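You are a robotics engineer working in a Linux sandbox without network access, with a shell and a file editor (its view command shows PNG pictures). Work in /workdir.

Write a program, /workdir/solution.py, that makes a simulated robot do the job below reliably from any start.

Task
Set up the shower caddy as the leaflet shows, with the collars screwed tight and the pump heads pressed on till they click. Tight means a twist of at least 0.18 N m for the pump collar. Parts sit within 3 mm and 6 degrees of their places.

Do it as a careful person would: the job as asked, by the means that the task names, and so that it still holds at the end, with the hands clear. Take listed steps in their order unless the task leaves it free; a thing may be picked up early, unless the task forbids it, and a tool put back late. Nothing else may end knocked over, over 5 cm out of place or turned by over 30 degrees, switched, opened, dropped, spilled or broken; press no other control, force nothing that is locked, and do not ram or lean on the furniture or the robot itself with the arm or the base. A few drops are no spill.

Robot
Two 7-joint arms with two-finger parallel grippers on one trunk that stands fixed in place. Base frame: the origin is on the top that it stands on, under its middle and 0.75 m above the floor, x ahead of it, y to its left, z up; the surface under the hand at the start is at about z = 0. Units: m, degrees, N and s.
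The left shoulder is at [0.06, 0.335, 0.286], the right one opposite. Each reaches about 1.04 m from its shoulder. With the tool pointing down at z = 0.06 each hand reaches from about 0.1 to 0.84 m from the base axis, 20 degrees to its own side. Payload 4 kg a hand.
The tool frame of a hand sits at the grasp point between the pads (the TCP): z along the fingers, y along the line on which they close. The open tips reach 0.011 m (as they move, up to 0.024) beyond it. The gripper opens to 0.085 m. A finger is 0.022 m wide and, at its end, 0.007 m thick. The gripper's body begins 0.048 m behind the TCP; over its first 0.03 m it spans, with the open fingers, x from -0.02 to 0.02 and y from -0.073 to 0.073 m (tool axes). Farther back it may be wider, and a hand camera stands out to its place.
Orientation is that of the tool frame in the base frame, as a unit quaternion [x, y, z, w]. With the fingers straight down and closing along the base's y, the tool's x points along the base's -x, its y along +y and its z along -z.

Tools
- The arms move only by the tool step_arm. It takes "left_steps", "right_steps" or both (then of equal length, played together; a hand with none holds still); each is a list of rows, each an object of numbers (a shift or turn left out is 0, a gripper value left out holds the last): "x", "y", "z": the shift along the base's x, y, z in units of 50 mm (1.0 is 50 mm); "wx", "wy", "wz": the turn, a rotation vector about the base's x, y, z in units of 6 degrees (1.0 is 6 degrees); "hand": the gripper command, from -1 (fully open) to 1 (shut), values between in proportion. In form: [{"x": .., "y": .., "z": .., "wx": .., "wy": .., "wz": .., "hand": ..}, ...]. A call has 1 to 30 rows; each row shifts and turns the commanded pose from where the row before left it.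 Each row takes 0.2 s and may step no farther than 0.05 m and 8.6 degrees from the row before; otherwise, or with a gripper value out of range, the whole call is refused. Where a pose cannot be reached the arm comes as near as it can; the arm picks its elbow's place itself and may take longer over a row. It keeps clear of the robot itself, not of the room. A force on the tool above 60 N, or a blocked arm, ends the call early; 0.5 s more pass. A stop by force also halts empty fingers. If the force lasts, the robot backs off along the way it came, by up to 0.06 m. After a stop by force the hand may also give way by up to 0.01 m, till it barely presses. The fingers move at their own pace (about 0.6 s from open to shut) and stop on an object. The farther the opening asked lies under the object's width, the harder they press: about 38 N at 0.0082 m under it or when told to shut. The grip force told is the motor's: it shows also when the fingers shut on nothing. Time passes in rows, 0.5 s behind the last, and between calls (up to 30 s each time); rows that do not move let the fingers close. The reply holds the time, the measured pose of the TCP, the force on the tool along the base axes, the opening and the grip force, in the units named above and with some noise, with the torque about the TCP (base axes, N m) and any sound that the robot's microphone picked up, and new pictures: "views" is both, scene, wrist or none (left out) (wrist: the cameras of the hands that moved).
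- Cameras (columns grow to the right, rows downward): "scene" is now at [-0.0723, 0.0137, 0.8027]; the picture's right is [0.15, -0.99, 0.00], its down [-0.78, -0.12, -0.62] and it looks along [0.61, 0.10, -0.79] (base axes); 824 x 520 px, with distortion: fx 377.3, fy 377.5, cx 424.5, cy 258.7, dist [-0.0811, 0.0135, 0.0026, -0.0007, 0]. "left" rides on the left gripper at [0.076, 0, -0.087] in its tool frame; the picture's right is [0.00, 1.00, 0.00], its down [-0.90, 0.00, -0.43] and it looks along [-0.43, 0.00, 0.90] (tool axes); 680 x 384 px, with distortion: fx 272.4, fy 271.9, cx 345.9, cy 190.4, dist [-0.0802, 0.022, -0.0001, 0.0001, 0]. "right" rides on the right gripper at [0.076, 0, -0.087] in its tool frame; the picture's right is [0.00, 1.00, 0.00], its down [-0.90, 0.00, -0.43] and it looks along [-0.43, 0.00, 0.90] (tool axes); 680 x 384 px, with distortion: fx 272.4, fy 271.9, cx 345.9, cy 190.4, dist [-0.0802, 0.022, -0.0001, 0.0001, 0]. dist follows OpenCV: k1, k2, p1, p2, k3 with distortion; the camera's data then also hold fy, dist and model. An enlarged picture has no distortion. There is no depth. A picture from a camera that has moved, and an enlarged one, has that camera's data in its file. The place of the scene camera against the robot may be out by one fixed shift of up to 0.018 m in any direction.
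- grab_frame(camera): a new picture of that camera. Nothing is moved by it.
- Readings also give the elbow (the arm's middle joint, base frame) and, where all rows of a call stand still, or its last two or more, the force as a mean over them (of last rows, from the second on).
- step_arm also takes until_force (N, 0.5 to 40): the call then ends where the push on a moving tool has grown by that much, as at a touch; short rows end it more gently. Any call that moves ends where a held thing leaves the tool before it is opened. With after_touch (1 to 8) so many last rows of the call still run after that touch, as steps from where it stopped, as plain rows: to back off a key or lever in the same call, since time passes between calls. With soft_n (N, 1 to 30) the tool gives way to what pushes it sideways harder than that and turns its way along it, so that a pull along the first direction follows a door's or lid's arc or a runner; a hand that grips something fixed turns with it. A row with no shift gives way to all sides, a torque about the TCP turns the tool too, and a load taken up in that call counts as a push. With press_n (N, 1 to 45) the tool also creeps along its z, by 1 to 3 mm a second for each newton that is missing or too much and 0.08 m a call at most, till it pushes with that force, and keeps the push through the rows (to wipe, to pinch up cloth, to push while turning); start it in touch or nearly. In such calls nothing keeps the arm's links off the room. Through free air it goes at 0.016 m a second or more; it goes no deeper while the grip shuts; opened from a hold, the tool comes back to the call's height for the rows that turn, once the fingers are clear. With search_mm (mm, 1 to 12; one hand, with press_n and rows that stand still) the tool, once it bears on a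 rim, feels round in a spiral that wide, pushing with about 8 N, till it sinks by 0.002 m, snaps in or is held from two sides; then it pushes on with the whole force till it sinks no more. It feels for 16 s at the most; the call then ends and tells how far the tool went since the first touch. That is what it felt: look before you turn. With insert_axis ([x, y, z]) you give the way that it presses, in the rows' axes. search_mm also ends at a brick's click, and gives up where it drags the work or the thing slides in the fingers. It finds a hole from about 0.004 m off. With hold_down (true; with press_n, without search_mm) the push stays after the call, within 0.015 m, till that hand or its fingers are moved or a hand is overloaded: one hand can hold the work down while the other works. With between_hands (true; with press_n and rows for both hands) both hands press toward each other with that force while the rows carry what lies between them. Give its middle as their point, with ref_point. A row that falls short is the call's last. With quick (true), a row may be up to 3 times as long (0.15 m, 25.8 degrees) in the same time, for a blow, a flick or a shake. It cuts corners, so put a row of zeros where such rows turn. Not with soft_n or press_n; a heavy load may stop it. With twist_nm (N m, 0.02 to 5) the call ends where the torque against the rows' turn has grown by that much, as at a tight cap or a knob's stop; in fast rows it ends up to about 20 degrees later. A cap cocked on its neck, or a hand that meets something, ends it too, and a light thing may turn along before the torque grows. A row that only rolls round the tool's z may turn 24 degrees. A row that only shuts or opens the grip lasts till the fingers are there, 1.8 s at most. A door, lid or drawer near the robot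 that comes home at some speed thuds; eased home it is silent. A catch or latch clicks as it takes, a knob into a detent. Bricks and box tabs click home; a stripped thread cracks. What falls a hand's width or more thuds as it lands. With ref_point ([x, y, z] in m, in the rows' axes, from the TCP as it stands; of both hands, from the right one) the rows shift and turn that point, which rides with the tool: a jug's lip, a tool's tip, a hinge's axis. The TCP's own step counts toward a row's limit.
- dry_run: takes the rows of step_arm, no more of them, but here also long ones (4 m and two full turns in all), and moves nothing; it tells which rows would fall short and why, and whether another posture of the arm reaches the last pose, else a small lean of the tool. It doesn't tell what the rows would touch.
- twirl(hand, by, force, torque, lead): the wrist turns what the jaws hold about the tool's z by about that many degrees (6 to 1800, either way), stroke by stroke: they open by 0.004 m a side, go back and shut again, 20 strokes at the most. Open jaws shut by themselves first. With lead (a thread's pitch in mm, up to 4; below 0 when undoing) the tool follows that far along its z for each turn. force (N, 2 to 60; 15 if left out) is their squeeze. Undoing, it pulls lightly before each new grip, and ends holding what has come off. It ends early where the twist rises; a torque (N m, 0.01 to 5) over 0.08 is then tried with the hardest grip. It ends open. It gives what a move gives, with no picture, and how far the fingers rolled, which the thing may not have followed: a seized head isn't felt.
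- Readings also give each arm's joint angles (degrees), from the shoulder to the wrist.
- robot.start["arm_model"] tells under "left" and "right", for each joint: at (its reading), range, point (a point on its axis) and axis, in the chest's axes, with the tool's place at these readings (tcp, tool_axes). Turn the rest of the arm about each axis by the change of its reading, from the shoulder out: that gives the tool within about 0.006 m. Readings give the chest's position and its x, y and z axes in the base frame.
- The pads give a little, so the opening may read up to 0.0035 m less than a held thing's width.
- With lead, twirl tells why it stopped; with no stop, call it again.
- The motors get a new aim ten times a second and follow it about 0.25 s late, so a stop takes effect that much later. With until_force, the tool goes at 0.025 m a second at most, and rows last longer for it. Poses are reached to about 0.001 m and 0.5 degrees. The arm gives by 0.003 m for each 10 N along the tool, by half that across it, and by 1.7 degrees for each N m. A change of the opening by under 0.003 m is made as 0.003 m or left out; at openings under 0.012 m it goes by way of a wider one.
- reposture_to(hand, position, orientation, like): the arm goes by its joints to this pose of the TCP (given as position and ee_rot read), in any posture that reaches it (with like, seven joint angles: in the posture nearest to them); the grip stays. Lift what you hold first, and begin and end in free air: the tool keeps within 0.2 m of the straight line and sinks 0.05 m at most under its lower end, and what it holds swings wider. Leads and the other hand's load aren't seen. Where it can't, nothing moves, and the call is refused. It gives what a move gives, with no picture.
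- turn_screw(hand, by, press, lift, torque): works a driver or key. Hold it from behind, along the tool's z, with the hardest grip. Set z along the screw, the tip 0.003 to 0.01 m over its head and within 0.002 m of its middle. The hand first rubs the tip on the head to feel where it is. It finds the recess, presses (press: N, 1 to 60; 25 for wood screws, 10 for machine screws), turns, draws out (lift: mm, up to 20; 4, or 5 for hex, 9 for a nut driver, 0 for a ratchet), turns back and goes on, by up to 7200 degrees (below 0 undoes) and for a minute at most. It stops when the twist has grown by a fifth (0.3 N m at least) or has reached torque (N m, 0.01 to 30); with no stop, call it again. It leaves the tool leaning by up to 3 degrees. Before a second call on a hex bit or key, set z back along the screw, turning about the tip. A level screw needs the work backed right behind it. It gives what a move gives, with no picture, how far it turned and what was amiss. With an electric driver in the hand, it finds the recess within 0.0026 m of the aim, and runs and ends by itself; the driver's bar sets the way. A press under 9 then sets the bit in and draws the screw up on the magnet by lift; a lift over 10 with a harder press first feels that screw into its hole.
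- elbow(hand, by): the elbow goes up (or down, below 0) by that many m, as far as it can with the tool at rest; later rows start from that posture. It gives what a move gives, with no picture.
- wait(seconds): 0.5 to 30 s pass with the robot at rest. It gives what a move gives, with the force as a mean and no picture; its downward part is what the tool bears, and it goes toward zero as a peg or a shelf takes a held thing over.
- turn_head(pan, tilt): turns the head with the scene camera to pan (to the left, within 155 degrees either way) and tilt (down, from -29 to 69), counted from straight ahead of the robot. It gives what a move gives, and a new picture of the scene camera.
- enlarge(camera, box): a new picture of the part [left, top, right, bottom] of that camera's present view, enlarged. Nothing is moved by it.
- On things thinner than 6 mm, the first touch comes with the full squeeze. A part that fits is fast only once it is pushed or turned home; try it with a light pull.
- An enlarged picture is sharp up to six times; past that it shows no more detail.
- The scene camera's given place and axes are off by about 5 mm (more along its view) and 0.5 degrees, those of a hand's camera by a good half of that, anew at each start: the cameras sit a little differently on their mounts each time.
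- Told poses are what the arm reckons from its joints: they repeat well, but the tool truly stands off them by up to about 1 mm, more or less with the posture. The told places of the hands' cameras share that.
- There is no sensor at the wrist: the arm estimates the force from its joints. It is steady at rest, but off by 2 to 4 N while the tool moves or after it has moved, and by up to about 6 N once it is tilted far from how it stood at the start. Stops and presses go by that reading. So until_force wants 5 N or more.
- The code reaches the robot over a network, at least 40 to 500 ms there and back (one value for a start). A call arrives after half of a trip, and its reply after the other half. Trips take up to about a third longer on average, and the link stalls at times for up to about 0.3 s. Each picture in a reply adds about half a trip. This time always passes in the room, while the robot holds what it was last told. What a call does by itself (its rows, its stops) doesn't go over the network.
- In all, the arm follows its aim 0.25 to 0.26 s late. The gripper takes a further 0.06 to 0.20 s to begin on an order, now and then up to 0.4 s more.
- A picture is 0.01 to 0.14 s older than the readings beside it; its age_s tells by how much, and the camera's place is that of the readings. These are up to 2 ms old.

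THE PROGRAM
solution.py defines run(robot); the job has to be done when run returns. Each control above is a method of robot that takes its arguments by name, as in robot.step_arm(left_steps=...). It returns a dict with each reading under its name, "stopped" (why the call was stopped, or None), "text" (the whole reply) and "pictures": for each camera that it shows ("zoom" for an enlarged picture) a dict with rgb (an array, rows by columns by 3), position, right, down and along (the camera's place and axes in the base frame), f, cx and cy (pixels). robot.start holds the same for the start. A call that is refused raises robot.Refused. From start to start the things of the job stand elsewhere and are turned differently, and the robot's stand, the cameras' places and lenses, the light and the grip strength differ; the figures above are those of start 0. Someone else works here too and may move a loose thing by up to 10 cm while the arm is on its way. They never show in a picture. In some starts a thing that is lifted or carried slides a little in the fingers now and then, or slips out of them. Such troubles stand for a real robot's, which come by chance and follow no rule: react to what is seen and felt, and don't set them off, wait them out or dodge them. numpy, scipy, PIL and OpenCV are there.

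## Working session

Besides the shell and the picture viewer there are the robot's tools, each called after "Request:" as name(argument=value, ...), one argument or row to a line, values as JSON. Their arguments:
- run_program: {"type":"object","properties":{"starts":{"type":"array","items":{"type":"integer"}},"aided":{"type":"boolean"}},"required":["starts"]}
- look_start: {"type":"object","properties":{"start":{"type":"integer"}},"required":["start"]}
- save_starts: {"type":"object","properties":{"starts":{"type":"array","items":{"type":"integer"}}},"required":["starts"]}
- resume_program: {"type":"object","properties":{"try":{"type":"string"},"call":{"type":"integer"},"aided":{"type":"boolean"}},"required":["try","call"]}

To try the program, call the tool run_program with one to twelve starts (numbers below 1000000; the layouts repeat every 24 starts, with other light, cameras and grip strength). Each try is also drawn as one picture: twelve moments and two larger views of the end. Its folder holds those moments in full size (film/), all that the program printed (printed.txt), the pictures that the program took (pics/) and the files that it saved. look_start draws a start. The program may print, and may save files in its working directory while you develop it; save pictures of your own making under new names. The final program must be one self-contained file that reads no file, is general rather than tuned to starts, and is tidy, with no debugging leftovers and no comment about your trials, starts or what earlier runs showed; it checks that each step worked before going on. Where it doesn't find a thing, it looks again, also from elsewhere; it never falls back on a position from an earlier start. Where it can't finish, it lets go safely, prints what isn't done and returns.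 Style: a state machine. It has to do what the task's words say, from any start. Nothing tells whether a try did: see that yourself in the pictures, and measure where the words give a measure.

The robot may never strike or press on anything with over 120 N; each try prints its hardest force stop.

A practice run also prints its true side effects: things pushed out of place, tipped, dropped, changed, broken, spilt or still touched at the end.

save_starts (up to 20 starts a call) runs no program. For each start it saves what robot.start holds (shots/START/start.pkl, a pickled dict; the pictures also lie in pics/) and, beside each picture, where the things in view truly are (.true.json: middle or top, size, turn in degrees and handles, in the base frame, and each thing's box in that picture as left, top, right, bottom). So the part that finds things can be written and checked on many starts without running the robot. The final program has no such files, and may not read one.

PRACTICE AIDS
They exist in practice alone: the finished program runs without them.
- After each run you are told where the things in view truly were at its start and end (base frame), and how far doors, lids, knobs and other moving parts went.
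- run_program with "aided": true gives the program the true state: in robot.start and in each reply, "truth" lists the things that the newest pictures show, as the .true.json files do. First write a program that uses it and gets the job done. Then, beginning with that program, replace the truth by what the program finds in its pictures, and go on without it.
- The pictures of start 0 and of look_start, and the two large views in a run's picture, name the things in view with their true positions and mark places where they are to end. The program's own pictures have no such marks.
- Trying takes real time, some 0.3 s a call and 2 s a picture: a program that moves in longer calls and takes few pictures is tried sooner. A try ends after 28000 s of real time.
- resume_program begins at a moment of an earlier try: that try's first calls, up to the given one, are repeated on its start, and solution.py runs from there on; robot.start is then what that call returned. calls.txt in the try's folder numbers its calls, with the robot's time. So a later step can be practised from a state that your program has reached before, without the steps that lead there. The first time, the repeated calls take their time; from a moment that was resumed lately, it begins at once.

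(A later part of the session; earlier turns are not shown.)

View /workdir/scratch/o1.png

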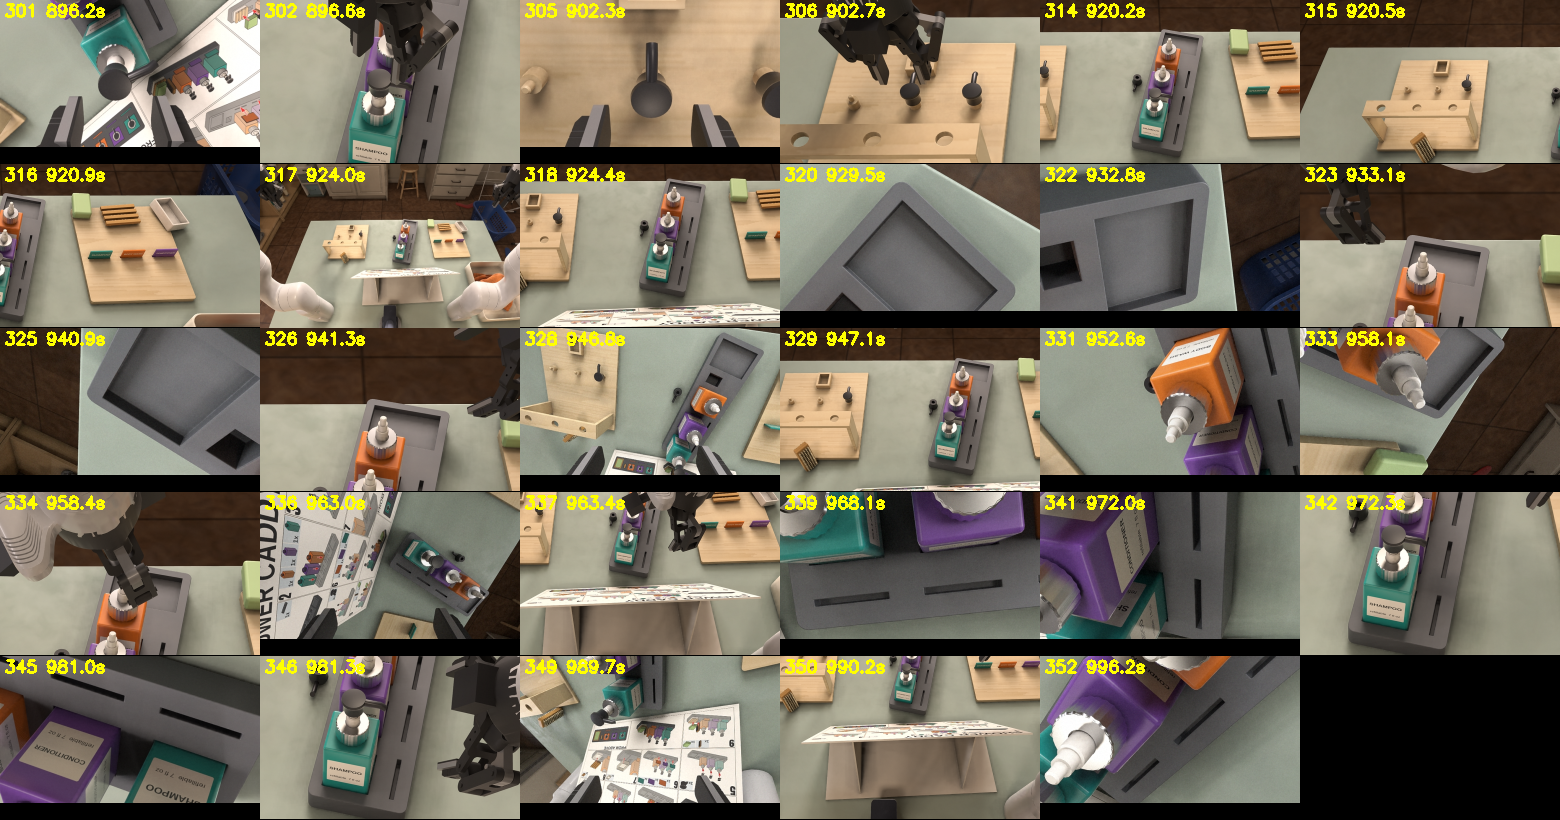

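View /workdir/scratch/o.png

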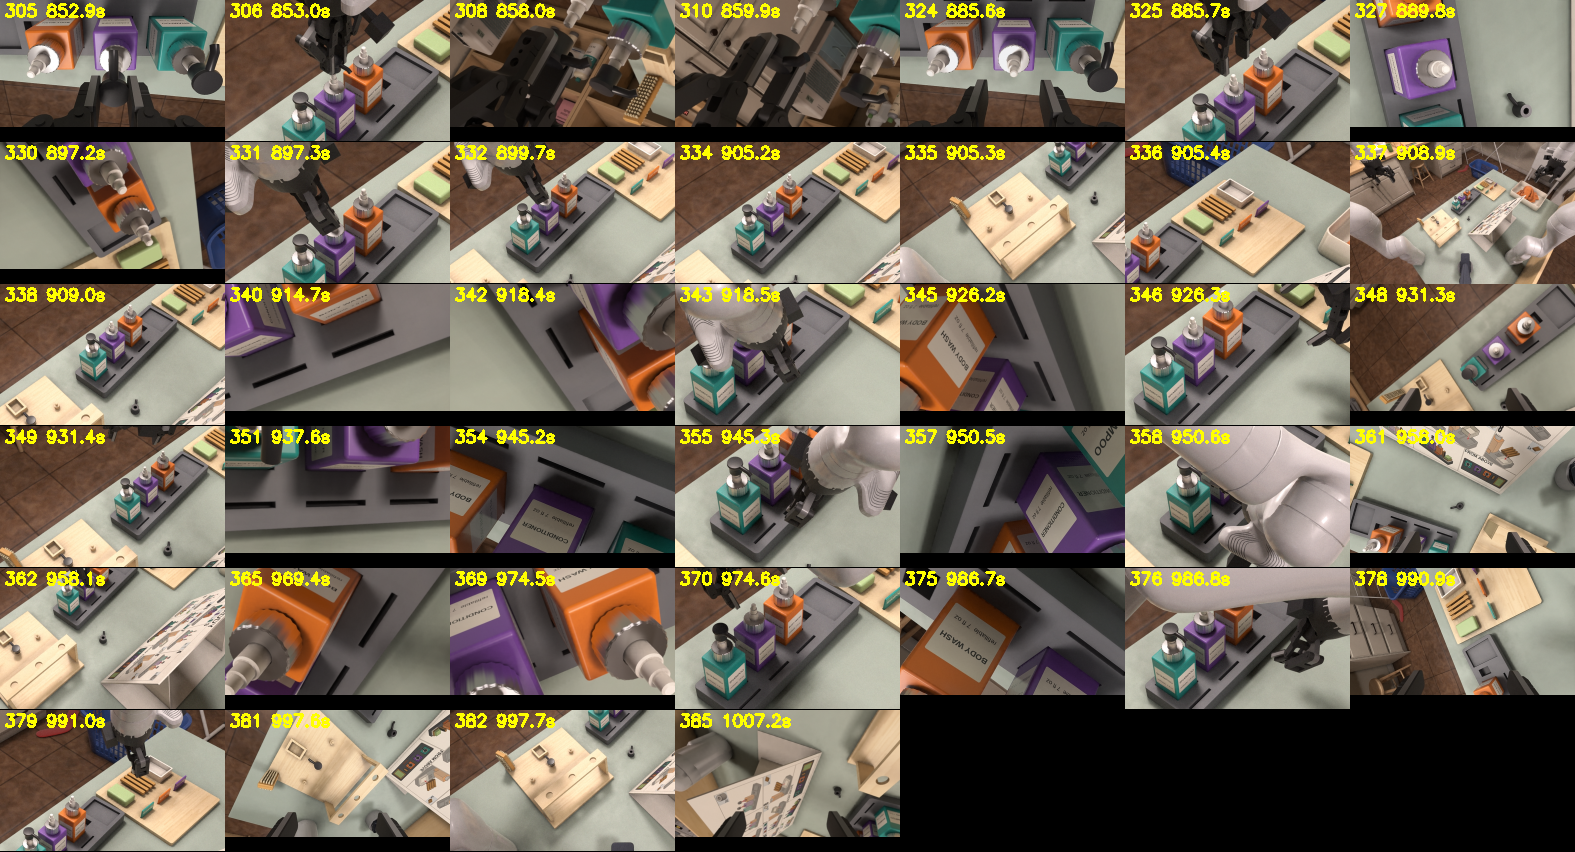

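```bash
cd /workdir && cat src/d_search.py
```

```text
# ------------------------------------------------------------ finding things

BACKGROUND = frozenset(("table", "wood", "floor", "other"))
SURE = 0.42  # the edge support from which a finding is believed
UPSET = 6  # the odds from which a part is believed to be the other way up
UPRIGHT = np.eye(3)[None]
ON_ANY_FACE = np.array([np.eye(3), turn(X, 90), turn(X, -90), turn(Y, 90), turn(Y, -90), turn(X, 180)])


@dataclass(eq=False)
class Thing:
    name: str
    shape: Shape
    rests: np.ndarray = None  # the few ways in which a fixture can stand; a part may lie anyhow
    pose: np.ndarray = None
    sure: bool = False
    last: np.ndarray = None  # its pose when it was lost

    def lose(self):
        self.last, self.pose, self.sure = self.pose, None, False

    @property
    def solids(self):
        return self.shape.solids.moved(self.pose)

    @property
    def middle(self):
        return apply(self.pose, self.shape.middle)


def solids_of(things):
    return sum((thing.solids for thing in things if thing.pose is not None), Solids())


class Surroundings:
    """The known things as they bear on the search for one more."""

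    def __init__(self, shape, others):
        self.doubt = 0.1 if "wood" in shape.colours else 0.5  # how much another part's colour speaks against
        self.solids = solids_of(others)
        self.alike = solids_of(t for t in others if t.shape.colours & shape.colours).grown(2 * MM)
        self.boards = solids_of(t for t in others if "wood" in t.shape.colours)

    def heights(self, points):
        """Height of the table, or of the level thing, under each point."""
        level = self.solids.only(self.solids.poses[:, 2, 2] > 0.999)
        tops = level.poses[:, 2, 3:] + level.halves[:, 2:]
        over = (level.grown(Z).distances(points) < 0) & (tops < points[:, 2] + 0.01)
        return (over * tops).max(0, initial=0)

    def awkwardness(self, hulls):
        """How far each set of hull points floats in the air or sinks into table and boards."""
        points = hulls.reshape(-1, 3)
        gap, sunk = (np.minimum(solids.near(points, 0.01).distances(points).min(0, initial=1), points[:, 2])
                     .reshape(len(hulls), -1).min(1) for solids in (self.solids, self.boards))
        return np.clip(gap - 2 * MM, 0, 0.02) + np.maximum(-sunk - 1.5 * MM, 0)


class Patch:
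    """A square cut of one view round a place, holding what speaks for a shape at two levels of blur."""
    SIZE = 128

    def __init__(self, view, shape, around, middle, radius):
        along, distance = unit(middle - view.eye), norm(middle - view.eye)
        right = unit(np.cross(view.pose[:3, 1], along))
        pose = frame(view.eye, np.c_[right, np.cross(along, right), along])
        self.back, self.focal = inverse(pose), self.SIZE / 2 * distance / radius
        ticks = (np.arange(self.SIZE) + 0.5 - self.SIZE / 2) / self.focal
        rays = np.stack([*np.meshgrid(ticks, ticks), np.ones((self.SIZE,) * 2)], -1)
        points = apply(pose, rays * distance)
        pixels, depths = view.project(points)
        inside = view.contains(pixels) & (depths > 0.5 * distance)
        coarse = points[::2, ::2].reshape(-1, 3)

        def first_hit(solids):
            apart = norm(np.cross(solids.poses[:, :3, 3] - view.eye, along)) - norm(solids.halves)
            hits = solids.only(apart < 2 * radius).entries(view.eye, coarse).min(0, initial=9)
            return np.kron(hits.reshape(self.SIZE // 2, -1), np.ones((2, 2))) * distance

        def cut(image):
            width = 2 * int(view.focal[0] / self.focal / 2 + 0.3) + 1
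            return sample(cv2.blur(image, (width, width)) if width > 1 else image, pixels).astype(np.float32)

        depth = np.where(inside, first_hit(around.solids + view.robot) + 4 * MM, 0)
        depth[[0, -1]] = depth[:, [0, -1]] = 0
        colour = cut(view.chance(shape.colours))
        ground = cut(view.chance(BACKGROUND - shape.colours))
        region = colour - ground - around.doubt * (1 - colour - ground)
        explained = first_hit(around.alike) < 8 * distance
        region = np.minimum(region, np.where(explained, -0.1, 1))
        layers = np.dstack([np.log(cut(view.rgb) + 25), 0.4 * colour])
        layers = cv2.GaussianBlur(layers, (0, 0), 0.6)
        gx, gy = (cv2.Sobel(layers, -1, *order) / 8 for order in ((1, 0), (0, 1)))
        grain = np.dstack([(gx * gx - gy * gy).sum(2), (2 * gx * gy).sum(2)])
        grain *= (np.where(explained, 0.3, 1) / (norm(grain) + 0.06 ** 2)).astype(np.float32)[..., None]
        self.depth = depth.astype(np.float32).ravel()
        self.regions = [cv2.GaussianBlur(region, (0, 0), s).astype(np.float32).ravel() for s in (2.5, 0.8)]
        self.grains = [(cv2.GaussianBlur(grain, (0, 0), s) * gain).reshape(-1, 2).T.copy()
                       for s, gain in ((3, 1.5), (1, 1))]
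        self.share = (depth > distance - radius)[32:96, 32:96].mean()

    def look_up(self, x, y, z):
        """Index of each point's pixel and whether the point shows there."""
        scale = np.float32(self.focal) / np.maximum(z, 0.01)
        column, row = (np.clip(c * scale + self.SIZE / 2, 0, self.SIZE - 1).astype(np.int32) for c in (x, y))
        index = row * self.SIZE + column
        return index, z < self.depth[index]

    def tally(self, poses, skin, edges, level):
        """For each pose: colour evidence, area in view, edge evidence and edges in view."""
        local = (self.back @ poses).astype(np.float32)
        rows, origin = np.moveaxis(local[:, :3, :3], 1, 0), local[:, :3, 3].T[..., None]
        eye = inverse(local)[:, :3, 3].astype(np.float32)

        def lean(points, normals):
            return eye @ normals.T - (points * normals).sum(1)

        x, y, z = rows @ skin[:, :3].T + origin
        index, shows = self.look_up(x, y, z)
        area = np.maximum(lean(skin[:, :3], skin[:, 3:6]), 0) / np.sqrt(x * x + y * y + z * z) * skin[:, 6]
        area *= shows / np.maximum(area.sum(1, keepdims=True), skin[:, 6].sum() / 4)
        colour = (area * self.regions[level][index]).sum(1)
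        barrel = ~edges[:, 6:9].any(1)
        points = edges[:, :3] + 0.75 * edges[:, 12:13] * (edges[:, 6:9] + edges[:, 9:12])
        x, y, z = rows @ points.T + origin
        tx, ty = rows[:2] @ edges[:, 3:6].T
        length = np.sqrt(tx * tx + ty * ty) + 1e-6
        tx, ty, swell = tx / length, ty / length, edges[:, 12] * barrel
        index, shows = self.look_up(x - swell * ty, y + swell * tx, z - 2 * swell)
        seen = shows * length * (barrel | (lean(points, edges[:, 6:9]) > 0) | (lean(points, edges[:, 9:12]) > 0))
        even, odd = self.grains[level]
        edge = (seen * (even[index] * (ty * ty - tx * tx) - odd[index] * 2 * tx * ty)).sum(1)
        whole = 0.55 * len(edges)
        return np.array([colour, area.sum(1), edge / whole, seen.sum(1) / whole])


@dataclass
class Finding:
    pose: np.ndarray
    score: float
    colour: float  # from -1 to 1: how well the colour fits where the thing shows
    edge: float  # from 0 to 1: how well its edges show
    seen: float  # in how many whole views it shows
    support: float = 0.0  # from 0 to 1: how well the edges fit at full resolution

    @property
    def merit(self):
        return max(self.score, 0.2) * self.support * (1 if self.colour > -0.2 else 0.1)

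    @property
    def plausible(self):
        """Whether it is worth a closer look."""
        return self.support > (0.2 if self.colour > 0 else SURE + 0.1) and self.colour > -0.2

    @property
    def fits(self):
        """Whether it bears out a thing that was expected there."""
        return self.support > (0.33 if self.colour > 0.1 else SURE) and self.colour > -0.33


def best_views(views, around, middle, radius, count=4):
    """The few views that show a place largest and least hidden, from different sides."""
    probes = middle + 0.5 * radius * np.vstack([np.eye(3), -np.eye(3)[:2]])
    worth = np.zeros(len(views))
    for i, view in enumerate(views):
        shown = view.contains(view.project(probes)[0])
        if shown.any():
            shown &= ~(around.solids + view.robot).hide(view.eye, probes + 0.7 * radius * unit(view.eye - middle))
            worth[i] = shown.mean() ** 2 * min(view.focal[0] * radius / norm(view.eye - middle), 50)
    sights, chosen = np.array([view.eye for view in views]) - middle, []
    while len(chosen) < count and worth.max() > 0:
        chosen.append(worth.argmax())
        worth *= np.minimum(0.1 + angle_between(sights, sights[chosen[-1]]) / 30, 1)
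        worth[chosen] = 0
    return [views[i] for i in chosen]


class Search:
    """Hill climbing over many guesses of one thing's pose near a place."""
    ROUNDS = ((50, 10, 0.16, 0), (24, 16, 0.1, 0), (14, 24, 0.07, 0), (10, 32, 0.04, 1), (6, 40, 0.025, 1),
              (3, 50, 0.012, 1))  # guesses kept, tries for each, step size, level of sharpness

    def __init__(self, thing, views, around, middle, spread):
        self.thing, self.shape, self.around = thing, thing.shape, around
        self.middle, self.spread = middle, spread
        self.views = best_views(views, around, middle, self.shape.radius)
        patches = (Patch(view, self.shape, around, middle, 1.15 * self.shape.radius + 1.5 * spread)
                   for view in self.views)
        self.patches = [patch for patch in patches if patch.share > 0.1]
        self.skin, self.edges = thinned(self.shape.skin, 150), thinned(self.shape.edges, 260)
        self.hull = self.shape.hull[ConvexHull(self.shape.hull).vertices]

    def tally(self, poses, level):
        return sum((patch.tally(poses, self.skin, self.edges, level) for patch in self.patches),
                   np.zeros((4, len(poses))))

    def scores(self, poses, level, heed=1.0):
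        colour, _, edge, _ = self.tally(poses, level)
        score = (heed * self.shape.trust * colour + 1.5 * edge) / max(len(self.patches), 1) ** 0.5
        if self.thing.rests is None:
            score += 0.12 * poses[:, 2, 2] - self.around.awkwardness(apply(poses, self.hull)) / 0.02
        return score

    def guesses(self, count):
        if self.thing.rests is None:
            rests = ON_ANY_FACE[np.maximum(RANDOM.integers(-4, 6, count), 0)]
            tilts = RANDOM.normal(size=(count, 3)) * RANDOM.choice([0, 0, 0.2, 0.2, 0.5], (count, 1))
            rests = rotation_of(tilts) @ rests
        else:
            rests = self.thing.rests[RANDOM.integers(len(self.thing.rests), size=count)]
        poses = frame(rotation=turn(Z, RANDOM.uniform(0, 360, count)) @ rests)
        middles = self.middle + RANDOM.normal(size=(count, 3)) * self.spread / 2
        poses[:, :3, 3] = middles - spin(poses, self.shape.middle)
        floor = 0
        if self.thing.rests is None:
            floor = self.around.heights(middles) * RANDOM.choice([0, 1, 1], count)
            aloft = self.middle[2] - self.shape.radius > 0.012 or len(self.around.solids.near(self.middle[None], 0.02))
            lowest = apply(poses, self.hull)[..., 2].min(1)
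            floor = np.where(aloft & (RANDOM.random(count) < 0.3), np.maximum(lowest, 0), floor)
            poses[:, 2, 3] += floor - lowest
        else:
            poses[:, 2, 3] -= apply(poses, self.hull)[..., 2].min(1) - self.hull[:, 2].min()
        return poses

    def varied(self, poses, tries, size):
        steps = RANDOM.normal(size=(len(poses), tries, 6)) * size * RANDOM.uniform(0.3, 1.3, (len(poses), tries, 1))
        steps[:, 0] = 0
        steps[..., :3] *= 0.7 * self.shape.radius
        if self.thing.rests is None:
            steps[:, ::2, 2:5] = 0
        else:
            steps[..., 2:5] = 0
        centre = frame(self.shape.middle)
        return nudged((poses @ centre)[:, None], steps) @ inverse(centre)

    def best(self, known=(), heed=1.0):
        """Climb from random and known poses; heed scales the weight of the colour."""
        poses = np.concatenate([self.guesses(1500), np.reshape(known, (-1, 4, 4))])
        scores = self.scores(poses, 0, heed)
        scores[1500:] = np.inf
        body = frame(self.shape.solids.poses[0, :3, 3])
        flips = body @ frame(rotation=turn(np.eye(3), np.full(3, 180))) @ inverse(body)
        for keep, tries, size, level in self.ROUNDS:
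            poses = poses[np.argsort(-scores)[:keep]]
            if keep == 10:
                poses = np.concatenate([poses, poses[0] @ flips[0 if self.thing.rests is None else 2:]])
            tried = self.varied(poses, tries, size)
            scores = self.scores(tried.reshape(-1, 4, 4), level, heed).reshape(-1, tries)
            poses, scores = tried[np.arange(len(tried)), scores.argmax(1)], scores.max(1)
        return self.judge(poses[scores.argmax()])

    def judge(self, pose):
        colour, area, edge, edges = self.tally(pose[None], 1)[:, 0]
        return Finding(pose, self.scores(pose[None], 1)[0], colour / (area + 0.05), edge / (edges + 0.05), area)

    def laid_flat(self, pose):
        """The pose set down on its nearest face, if it is close to that."""
        up = np.round(pose[2, :3])
        if angle_between(up, pose[2, :3]) > 9:
            return None
        body = frame(self.shape.middle)
        flat = nudged(pose @ body, np.r_[0, 0, 0, np.cross(pose[:3, :3] @ up, Z)]) @ inverse(body)
        hull = apply(flat, self.hull)
        drop = hull[:, 2].min() - self.around.heights(hull.mean(0)[None])[0]
        flat = shifted(flat, -drop * Z)
        return flat if abs(drop) < 5 * MM and self.around.awkwardness(apply(flat, self.hull)[None]) == 0 else None

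    def fitted(self, pose, level):
        """Fit the edges at full resolution and judge the outcome; level keeps height and tilt."""
        size, solids = max(self.shape.radius / 0.06, 1), self.around.solids
        doubt = (4 * size, 4 * size, 0.002, 0.001, 0.001, 6) if level else (4 * size, 4 * size, 3 * size, 6, 6, 8)
        reaches = size * np.array([4, 2.5, 1.5, 1.2])
        finding = self.judge(refine(self.shape, pose, self.views, solids, doubt, reaches, axes=np.eye(3)))
        finding.support, _ = edge_support(self.shape, finding.pose, self.views, solids, 0.6 * size)
        return finding

    def polished(self, pose):
        if self.thing.rests is not None:
            return self.fitted(pose, pose[2, 2] > 0.99)
        finding = self.fitted(pose, False)
        if upset_odds(self.shape, finding.pose, self.views, self.around.solids) > UPSET * finding.pose[2, 2]:
            finding = self.fitted(finding.pose @ self.shape.upset, False)
        flat = self.laid_flat(finding.pose)
        flat = flat is not None and self.fitted(flat, True)
        return flat if flat and flat.support > 0.8 * finding.support else finding


def richest_span(places, votes):
    """The stretch of a line in which the votes add up to the most: its two ends."""
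    order = np.argsort(places)
    total = np.cumsum(votes[order])
    high = (total - np.minimum.accumulate(total)).argmax()
    return places[order[[total[:high + 1].argmin(), high]]]


class Table:
    """The table top: the rectangle that takes in the most of its colour and the least floor in a picture."""

    def __init__(self, view):
        grid = RANDOM.uniform((-0.3, -1.1, 0), (1.4, 1.1, 0), (40000, 3))
        grid = grid[view.contains(view.project(grid)[0]) & ~view.robot.hide(view.eye, grid)]
        x, y = view.project(grid)[0].astype(int).T
        votes, most = (view.chance(["table"]) - view.chance(["floor"]) - 0.1)[y, x], -np.inf
        self.bare = thinned(grid[(votes > 0.6) & (norm(grid - 0.45 * X) < 0.6)], 3000)
        for axes in turn(Z, np.arange(90))[:, :2, :2]:
            places, within, spans = axes @ grid[:, :2].T, np.ones((2, len(grid)), bool), np.zeros((2, 2))
            for i in (0, 1, 0, 1):
                spans[i] = low, high = richest_span(places[i], votes * within[1 - i])
                within[i] = (places[i] >= low) & (places[i] <= high)
            if votes[within.all(0)].sum() > most:
                most = votes[within.all(0)].sum()
                self.sides = np.r_[np.c_[-axes, spans[:, 0]], np.c_[axes, -spans[:, 1]]]

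    def inset(self, points):
        """How far each point lies inside the outline."""
        return -(points[..., :2] @ self.sides[:, :2].T + self.sides[:, 2]).max(-1)


def nowhere(points):
    return np.zeros(len(points), bool)


def close_to(points, places, distance):
    return (norm(points[:, None] - np.reshape(places, (-1, 3))) < distance).any(1)


def unchanged(before, after, hiders):
    """A test of points for whether two pictures of one resting camera show them alike."""
    logs = [np.log(cv2.GaussianBlur(view.rgb.astype(np.float32), (0, 0), 1) + 15) for view in (before, after)]
    change = cv2.dilate(np.abs(logs[0] - logs[1]).max(2), np.ones((5, 5)))
    hiders = hiders + before.robot + after.robot

    def test(points):
        x, y = np.clip(after.project(points)[0], 0, after.size - 1).astype(int).T
        still = change[y, x] < 0.1
        still[still] = ~hiders.hide(after.eye, (points + 0.015 * unit(after.eye - points))[still])
        return still
    return test


def likely_places(thing, views, around, table, count, barred):
    """Places where the views agree on the thing's colour and no known thing explains it."""
    shape = thing.shape
    size = np.sqrt(shape.skin[:, 6].sum() / 4) * MM
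    step = np.clip(size / 4, 0.006, 0.02)
    heights = [shape.middle[2]] if thing.rests is not None else np.arange(0.012, 0.03 + shape.radius, 0.018)
    grid = np.stack(np.meshgrid(np.arange(0.05, 1.1, step), np.arange(-0.85, 0.75, step), heights), -1).reshape(-1, 3)
    grid = grid[table.inset(grid) > (-0.04 if thing.rests is None else 0.03)]
    if thing.rests is None:
        tops = np.concatenate([around.heights(some + Z) for some in np.array_split(grid, len(grid) // 4000 + 1)])
        grid = np.vstack([grid, (grid + tops[:, None] * Z)[tops > 0.015]])
    evidence, inside = np.zeros((2, len(views), len(grid)), np.float32)
    for i, view in enumerate(views):
        pixels, depths = view.project(grid)
        inside[i] = shown = view.contains(pixels)
        if shown.any():
            width = int(np.clip(0.6 * size * view.focal[0] / np.median(depths[shown]), 2, 150))
            x, y = pixels[shown].astype(int).T
            evidence[i, shown] = cv2.blur(view.chance(shape.colours), (width, width))[y, x]
    keep = ((evidence - 0.25) * inside).max(0) > 0
    keep &= evidence.sum(0) > 0.12 * inside.sum(0)
    for some in np.array_split(np.flatnonzero(keep), keep.sum() // 1000 + 1):
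        keep[some] = ~barred(grid[some])
    grid, evidence, inside = grid[keep], evidence[:, keep], inside[:, keep] > 0
    votes = np.zeros(len(grid))
    for view, seen, shown in zip(views, evidence, inside):
        for some in np.array_split(np.flatnonzero(shown), shown.sum() // 1000 + 1):
            some = some[np.isinf(around.alike.entries(view.eye, grid[some]).min(0, initial=np.inf))]
            some = some[~(around.solids + view.robot).hide(view.eye, grid[some])]
            votes[some] += seen[some] - 0.2
    places = []
    while len(places) < count and votes.max(initial=0) > 0.1:
        places.append(grid[votes.argmax()])
        votes[norm(grid - places[-1]) < np.clip(0.8 * shape.radius, 0.025, 0.09)] = 0
    return places


def find(thing, views, others, table, count, barred=nowhere, guesses=()):
    """The best finding of the thing near the guessed poses or anywhere else that is not barred, or None."""
    around, middle = Surroundings(thing.shape, others), thing.shape.middle
    spread = max(0.25 * thing.shape.radius, 0.008)

    def allowed(finding):
        return not barred(apply(finding.pose, middle)[None])[0]

    searches = (Search(thing, views, around, place, spread)
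                for place in likely_places(thing, views, around, table, count, barred))
    rough = sorted(((search.best(), search) for search in searches), key=lambda pair: -pair[0].score)
    rough = [(finding, search) for finding, search in rough if allowed(finding)]
    findings = [search.polished(finding.pose) for finding, search in rough[:3]
                if finding.score >= rough[0][0].score * 0.6]
    findings += [Search(thing, views, around, apply(pose, middle), spread).polished(pose) for pose in guesses]
    return max(filter(allowed, findings), key=lambda finding: finding.merit, default=None)
```

```bash
cd /workdir && sed -n 1,215p src/c_vision.py; cat dev/offline.py dev/resume.py dev/base.py
```

```text
# ------------------------------------------------------------------- vision

# Colours relative to the table's, as (brightness, red over green, blue over green) in logarithms:
# the share of the picture, the mean, and the lower triangle of the spread.
COLOURS = {
    "table": (4, -0.01, 0.00, 0.00, 0.160, -0.002, 0.015, 0.005, -0.001, 0.017),
    "wood": (3, 0.04, 0.17, -0.14, 0.177, -0.008, 0.023, 0.013, -0.010, 0.024),
    "floor": (1, -1.15, 0.42, -0.12, 0.250, 0, 0.080, 0, 0, 0.060),
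    "other": (1, -0.60, 0.10, -0.05, 0.600, 0, 0.400, 0, 0, 0.400),
    "grey": (1, -0.33, 0.05, 0.09, 0.141, 0.004, 0.015, 0.004, 0.001, 0.018),
    "white": (1, 0.11, 0.09, 0.01, 0.182, -0.020, 0.026, 0.029, -0.021, 0.027),
    "black": (1, -0.78, 0.13, -0.03, 0.254, 0.000, 0.043, -0.010, -0.074, 0.040),
    "chrome": (0.5, -0.41, 0.11, 0.02, 0.332, -0.025, 0.030, 0.028, -0.038, 0.032),
    "bristle": (0.5, -0.46, 0.24, -0.28, 0.299, -0.013, 0.070, 0.021, -0.101, 0.036),
    "timber": (1, -0.25, 0.30, -0.38, 0.310, -0.034, 0.025, 0.062, -0.042, 0.049),
    "green": (1, 0.03, -0.05, -0.23, 0.200, -0.007, 0.032, 0.020, 0.008, 0.029),
    "teal": (1, -0.50, -0.53, -0.02, 0.274, 0.062, 0.268, 0.010, -0.029, 0.032),
    "purple": (1, -0.41, 0.38, 0.57, 0.233, -0.021, 0.085, -0.023, 0.140, 0.098),
    "orange": (1, -0.51, 0.57, -0.58, 0.271, -0.048, 0.089, 0.075, -0.146, 0.098),
}


@dataclass
class Camera:
    """What is learnt about a camera: the error of its told pose and the colour in which it shows the table."""
    mount: np.ndarray = field(default_factory=lambda: np.eye(4))
    table: np.ndarray = None
    slop: float = 0.0  # how far its pictures may disagree with where the hands reckon they are
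    play: float = 4 * MM  # how far it may sit from its told place

    def balance(self, views, area):
        """Learn the table's colour as the commonest tint at some points, most of which lie on bare table."""
        samples = []
        for view in views:
            pixels, _ = view.project(area)
            x, y = pixels[view.contains(pixels) & ~view.robot.hide(view.eye, area)].astype(int).T
            samples.append(np.log(cv2.blur(view.rgb, (3, 3))[y, x] + 10.0))
        samples = np.vstack(samples)
        tints = samples[:, [0, 2]] - samples[:, 1:2]
        weights = np.exp(-0.5 * (norm(tints - thinned(tints, 300)[:, None]) / 0.03) ** 2)
        weight = weights[weights.sum(1).argmax()]
        weight *= samples[:, 1] >= np.quantile(samples[weight > 0.5, 1], 0.25)  # leave out the shadows
        self.table = weight @ samples / weight.sum()


class View:
    """One picture with its camera and with the robot's own solids as they stood."""

    def __init__(self, picture, camera, robot=Solids()):
        self.rgb = np.ascontiguousarray(picture["rgb"])
        left, _, right = np.linalg.svd(np.c_[picture["right"], picture["down"], picture["along"]])
        self.told = frame(picture["position"], left @ right)
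        self.camera, self.robot = camera, robot
        self.focal = np.array([picture["f"], picture.get("fy", picture["f"])])
        self.middle = np.array([picture["cx"], picture["cy"]])
        self.lens = np.array(picture.get("dist", np.zeros(5)), float)
        self.size = np.array(self.rgb.shape[1::-1])

    @property
    def pose(self):
        return self.told @ self.camera.mount

    @property
    def eye(self):
        return self.pose[:3, 3]

    def project(self, points):
        """Pixel places and depths."""
        pose = self.pose
        local = (points - pose[:3, 3]) @ pose[:3, :3]
        depth = np.maximum(local[..., 2], 1e-3)
        flat = local[..., :2] / depth[..., None]
        if self.lens.any():
            k1, k2, p1, p2, _ = self.lens
            x, y = flat[..., 0], flat[..., 1]
            r2 = np.minimum(x * x + y * y, 4)
            flat = flat * (1 + r2 * (k1 + k2 * r2))[..., None] + np.stack(
                [2 * p1 * x * y + p2 * (r2 + 2 * x * x), p1 * (r2 + 2 * y * y) + 2 * p2 * x * y], -1)
        return flat * self.focal + self.middle, depth

    def rays(self, pixels):
        """Directions of unit depth through the pixels."""
        flat = ((pixels - self.middle) / self.focal).reshape(-1, 1, 2)
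        flat = cv2.undistortPoints(flat, np.eye(3), self.lens)[:, 0]
        return spin(self.pose, np.c_[flat, np.ones(len(flat))])

    def contains(self, pixels, margin=2):
        return ((pixels > margin) & (pixels < self.size - 1 - margin)).all(-1)

    def box_round(self, points):
        """The part of the picture that shows the points, no smaller than is sharp when enlarged; else the whole."""
        pixels, _ = self.project(points)
        low, high = np.maximum(pixels.min(0), 0), np.minimum(pixels.max(0), self.size)
        if (high - low).min() < 4:
            low, high = 0, self.size
        half = np.clip((high - low) / 2 + 3, self.size / 11, self.size / 2)
        middle = np.clip((low + high) / 2, half, self.size - half)
        return np.r_[middle - half, middle + half].astype(int).tolist()

    @functools.lru_cache(maxsize=14)
    def slopes(self, blur):
        """Colour gradients along x and y, as step heights relative to the local brightness."""
        smooth = cv2.GaussianBlur(self.rgb.astype(np.float32), (0, 0), blur)
        level = cv2.GaussianBlur(smooth.mean(2), (0, 0), 2 + 2 * blur)[..., None] + 30
        gain = np.float32(2.5 * np.hypot(blur, 1) / 8) / level
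        return [cv2.Sobel(smooth, -1, *order) * gain for order in ((1, 0), (0, 1))]

    def chances(self):
        """Each colour's chance at each pixel, in 255ths; a clipped channel counts as at least that bright."""
        smooth = cv2.GaussianBlur(self.rgb.astype(np.float32), (0, 0), 0.8)
        red, green, blue = cv2.split(np.log(smooth + 10) - self.camera.table.astype(np.float32))
        light, warm, cool = (red + green + blue) / 3, red - green, blue - green
        clipped = smooth[..., 0] > 248, smooth[..., 1] > 248
        chances = {}
        for name, (share, l, w, c, ll, wl, ww, cl, cw, cc) in COLOURS.items():
            first = (light - l) / ll
            second, third = warm - w - wl * first, cool - c - cl * first
            second = np.where(clipped[0] & (second < 0), 0.2 * second, second) / ww
            third = (np.where(clipped[1] & (third > 0), 0.3 * third, third) - cw * second) / cc
            chances[name] = share / (ll * ww * cc) / np.square(np.square(5 + first ** 2 + second ** 2 + third ** 2))
        total = sum(chances.values())
        return {name: (255 * chance / total).astype(np.uint8) for name, chance in chances.items()}

    def chance(self, colours):
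        return sum(self.chances[name] for name in colours) * np.float32(1 / 255)


def sample(image, pixels):
    """Bilinear values at a 2-D array of pixel places."""
    return cv2.remap(image, pixels.astype(np.float32), None, cv2.INTER_LINEAR, borderMode=cv2.BORDER_REPLICATE)


@dataclass
class Match:
    """Model edge points of one view with the picture's edges across them."""
    points: np.ndarray
    normals: np.ndarray
    offsets: np.ndarray  # candidate places along each normal
    strengths: np.ndarray
    grain: np.ndarray  # how coarse the picture is at each point
    rows: np.ndarray

    def nearest(self, moved, width):
        """Offset and support of the most plausible edge, once the points have moved so far."""
        width = np.hypot(width, 0.6 * self.grain)[:, None]
        support = self.strengths * np.exp(-0.5 * ((self.offsets - moved[:, None]) / width) ** 2)
        best = support.argmax(1)[:, None]
        return np.take_along_axis(self.offsets, best, 1)[:, 0], np.take_along_axis(support, best, 1)[:, 0]


def match_edges(view, shape, pose, others, reach):
    """Search the picture across each visible model edge, up to reach to either side."""
    eye = view.eye
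    point, along, out, facing = shape.contour(pose, eye)
    pixel, _ = view.project(point)
    rows = np.flatnonzero(facing & view.contains(pixel, 4))
    if len(rows):
        own = shape.solids.moved(pose).grown(-0.3 * MM).entries(eye, point[rows]) < 1
        own[shape.edges[rows, 13].astype(int), np.arange(len(rows))] = False
        hiders = others + view.robot
        hiders = hiders.near(np.vstack([eye, point[rows]]), 0)
        rows = rows[~own.any(0) & ~hiders.hide(eye, point[rows])]
    if len(rows) < 4:
        return None
    point, out, pixel = point[rows], out[rows], pixel[rows]
    tangent = unit(view.project(point + 1e-4 * along[rows])[0] - pixel)
    normal = tangent[:, ::-1] * (1, -1)
    scale = ((view.project(point + 1e-4 * out)[0] - pixel) * normal).sum(1) / 1e-4
    normal, scale = normal * np.sign(scale)[:, None], np.abs(scale)
    span = max(reach * np.median(scale), 3.0)
    blur = 0.8 if span < 10 else 1.5 if span < 24 else 2.6
    steps = np.linspace(-span, span, 2 * int(np.ceil(span / (0.6 * blur))) + 1)
    places = pixel[:, None] + steps[:, None] * normal[:, None]
    gx, gy = (sample(image, places) for image in view.slopes(blur))
    crossing = norm(gx * normal[:, :1, None] + gy * normal[:, 1:, None])
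    response = crossing - norm(gx * tangent[:, :1, None] + gy * tangent[:, 1:, None])
    before, here, after = crossing[:, :-2], crossing[:, 1:-1], crossing[:, 2:]
    peak = (here >= before) & (here > after)
    fine = np.where(peak, (before - after) / np.minimum(2 * (before - 2 * here + after), -1e-9), 0)
    height = np.clip(response[:, 1:-1] - 0.02, 0, None) * peak
    strengths = height / (height + 0.06) * (0.5 + 0.5 * height / (height.max(1, keepdims=True) + 1e-6))
    offsets = (steps[1:-1] + fine * (steps[1] - steps[0])) / scale[:, None]
    return Match(point, out, offsets, strengths, np.hypot(1 / scale, view.camera.slop), rows)


def levers(match, origin):
    """How a twist about origin moves the matched points along their normals."""
    return np.c_[match.normals, np.cross(match.points - origin, match.normals)]


def weights(match, support):
    return support / (np.hypot(0.5 * match.grain, 0.25 * MM) ** 2 * 4)


def refine(shape, pose, views, others, doubt, reaches=(6, 3, 1.5), axes=None):
    """Align the model's edges with all views. doubt: deviations (mm, degrees) in the given axes or the pose's."""
    axes = np.kron(np.eye(2), pose[:3, :3] if axes is None else axes)
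    prior = axes @ np.diag(np.r_[np.array(doubt[:3]) * MM, np.radians(doubt[3:])] ** -2) @ axes.T
    anchor, matches = pose, []
    for reach in np.array(reaches) * MM:
        matches = [m for m in (match_edges(v, shape, pose, others, reach) for v in views) if m]
        arms = [levers(m, pose[:3, 3]) for m in matches]
        twist, pull = np.zeros(6), prior @ difference(anchor, pose)
        for width in reach * np.array([0.6, 0.45, 0.3, 0.2, 0.2]):
            stiffness, force = prior.copy(), pull.copy()
            for match, arm in zip(matches, arms):
                offset, support = match.nearest(arm @ twist, width)
                weighted = arm.T * weights(match, support)
                stiffness += weighted @ arm
                force += weighted @ offset
            twist = np.linalg.solve(stiffness, force)
        pose = nudged(pose, twist)
exec(open('/workdir/dev/replay.py').read().split("if __name__")[0])
class FR:
    Refused=KeyError
    def __init__(s,start): s.start=start
def job_at(run,n,name=None):
    r=[r for r in run.R if r[0]=='state' and r[1]<=n and name in (None,r[2])][-1]
    job=Job(FR(run.R[0][1])); w=job.world; d=r[7]
    for t,(_,p) in zip(w.fixtures+w.parts,r[3]): t.pose=p
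    for t,s,l in zip(w.parts,d['sure'],d.get('last',[None]*19)): t.sure,t.last=s,l
    for st,(i,fast,done) in zip(job.steps,d['steps']):
        st.part=None if i is None else w.parts[i]; st.fast,st.done=fast,done
        if st.part: w.placed.append(st.part)
    for c,(m,t) in zip([job.rig.scene]+[a.camera for a in job.rig.arms],d['mounts']): c.mount[:]=m; c.table=t
    for a,(tool,j,wd),(i,hold,hw) in zip(job.rig.arms,r[4],d['loads']):
        a.tool,a.joints,a.width=tool,j,wd; a.elbow=a.kinematics.elbows(tool); a.load=None if i is None else w.parts[i]; a.hold,a.held_width=hold,hw
    w.tray.shape=tray_shape(); w.unknown=Solids(); w.table=Table.__new__(Table); w.table.sides=r[5]
    job.step=job.steps[r[6]]; job.surveyed=True
    return job


import pickle as _pk
_WHICH = []
def _restore(s):
    """state at the call given in scratch/resume.txt"""
    name, n = _WHICH[:2]
    R = _pk.load(open(f'/workdir/runs/{name}/rec.pkl', 'rb'))
    S = [r for r in R if r[0] == 'state' and r[1] <= int(n)][-1]; X_ = S[7]
    r = s.rig.robot.wait(seconds=0.5)
    for a in s.rig.arms: a.read(r)
    w = s.world; w.unknown = Solids(); w.tray.shape = tray_shape(); w.table = Table.__new__(Table); w.table.sides = S[5]
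    for t, (_, p) in zip(w.fixtures + w.parts, S[3]): t.pose = p
    for t, u in zip(w.parts, X_['sure']): t.sure = u
    for c, (m, t) in zip([s.rig.scene] + [a.camera for a in s.rig.arms], X_['mounts']): c.mount[:] = m; c.table = t
    for step, (i, fast, done) in zip(s.steps, X_['steps']):
        step.fast, step.done = fast, done
        if i is not None: step.part = w.parts[i]; w.placed.append(step.part)
    for a, (i, hold, width) in zip(s.rig.arms, X_['loads']):
        if i is not None: a.load, a.hold, a.held_width = w.parts[i], hold, width
    s.step = s.steps[S[6]]; s.surveyed = True
    for t, u in zip(w.parts, X_['last']): t.last = u
    w.first_view = s.rig.overview(); w.first_view.robot += solids_of(w.parts)
    return _after(s)
def _after(s): return State.RECOVER
_init = Job.__init__
def _ji(s, robot):
    _WHICH[:] = min((l.split() for l in open('/workdir/scratch/resume.txt')), key=lambda l: abs(float(l[2]) - robot.start['t'])); name = _WHICH[0]
    robot.start = [r[1] for r in _pk.load(open(f'/workdir/runs/{name}/rec.pkl', 'rb')) if r[0] == 'start'][0]; _init(s, robot)
Job.__init__ = _ji
Job.survey = _restore
import glob as _g
for _f in sorted(_g.glob('/workdir/src/[a-h]*.py'))+['/workdir/dev/tools.py']:
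    exec(compile(open(_f).read(),_f,'exec'))
```

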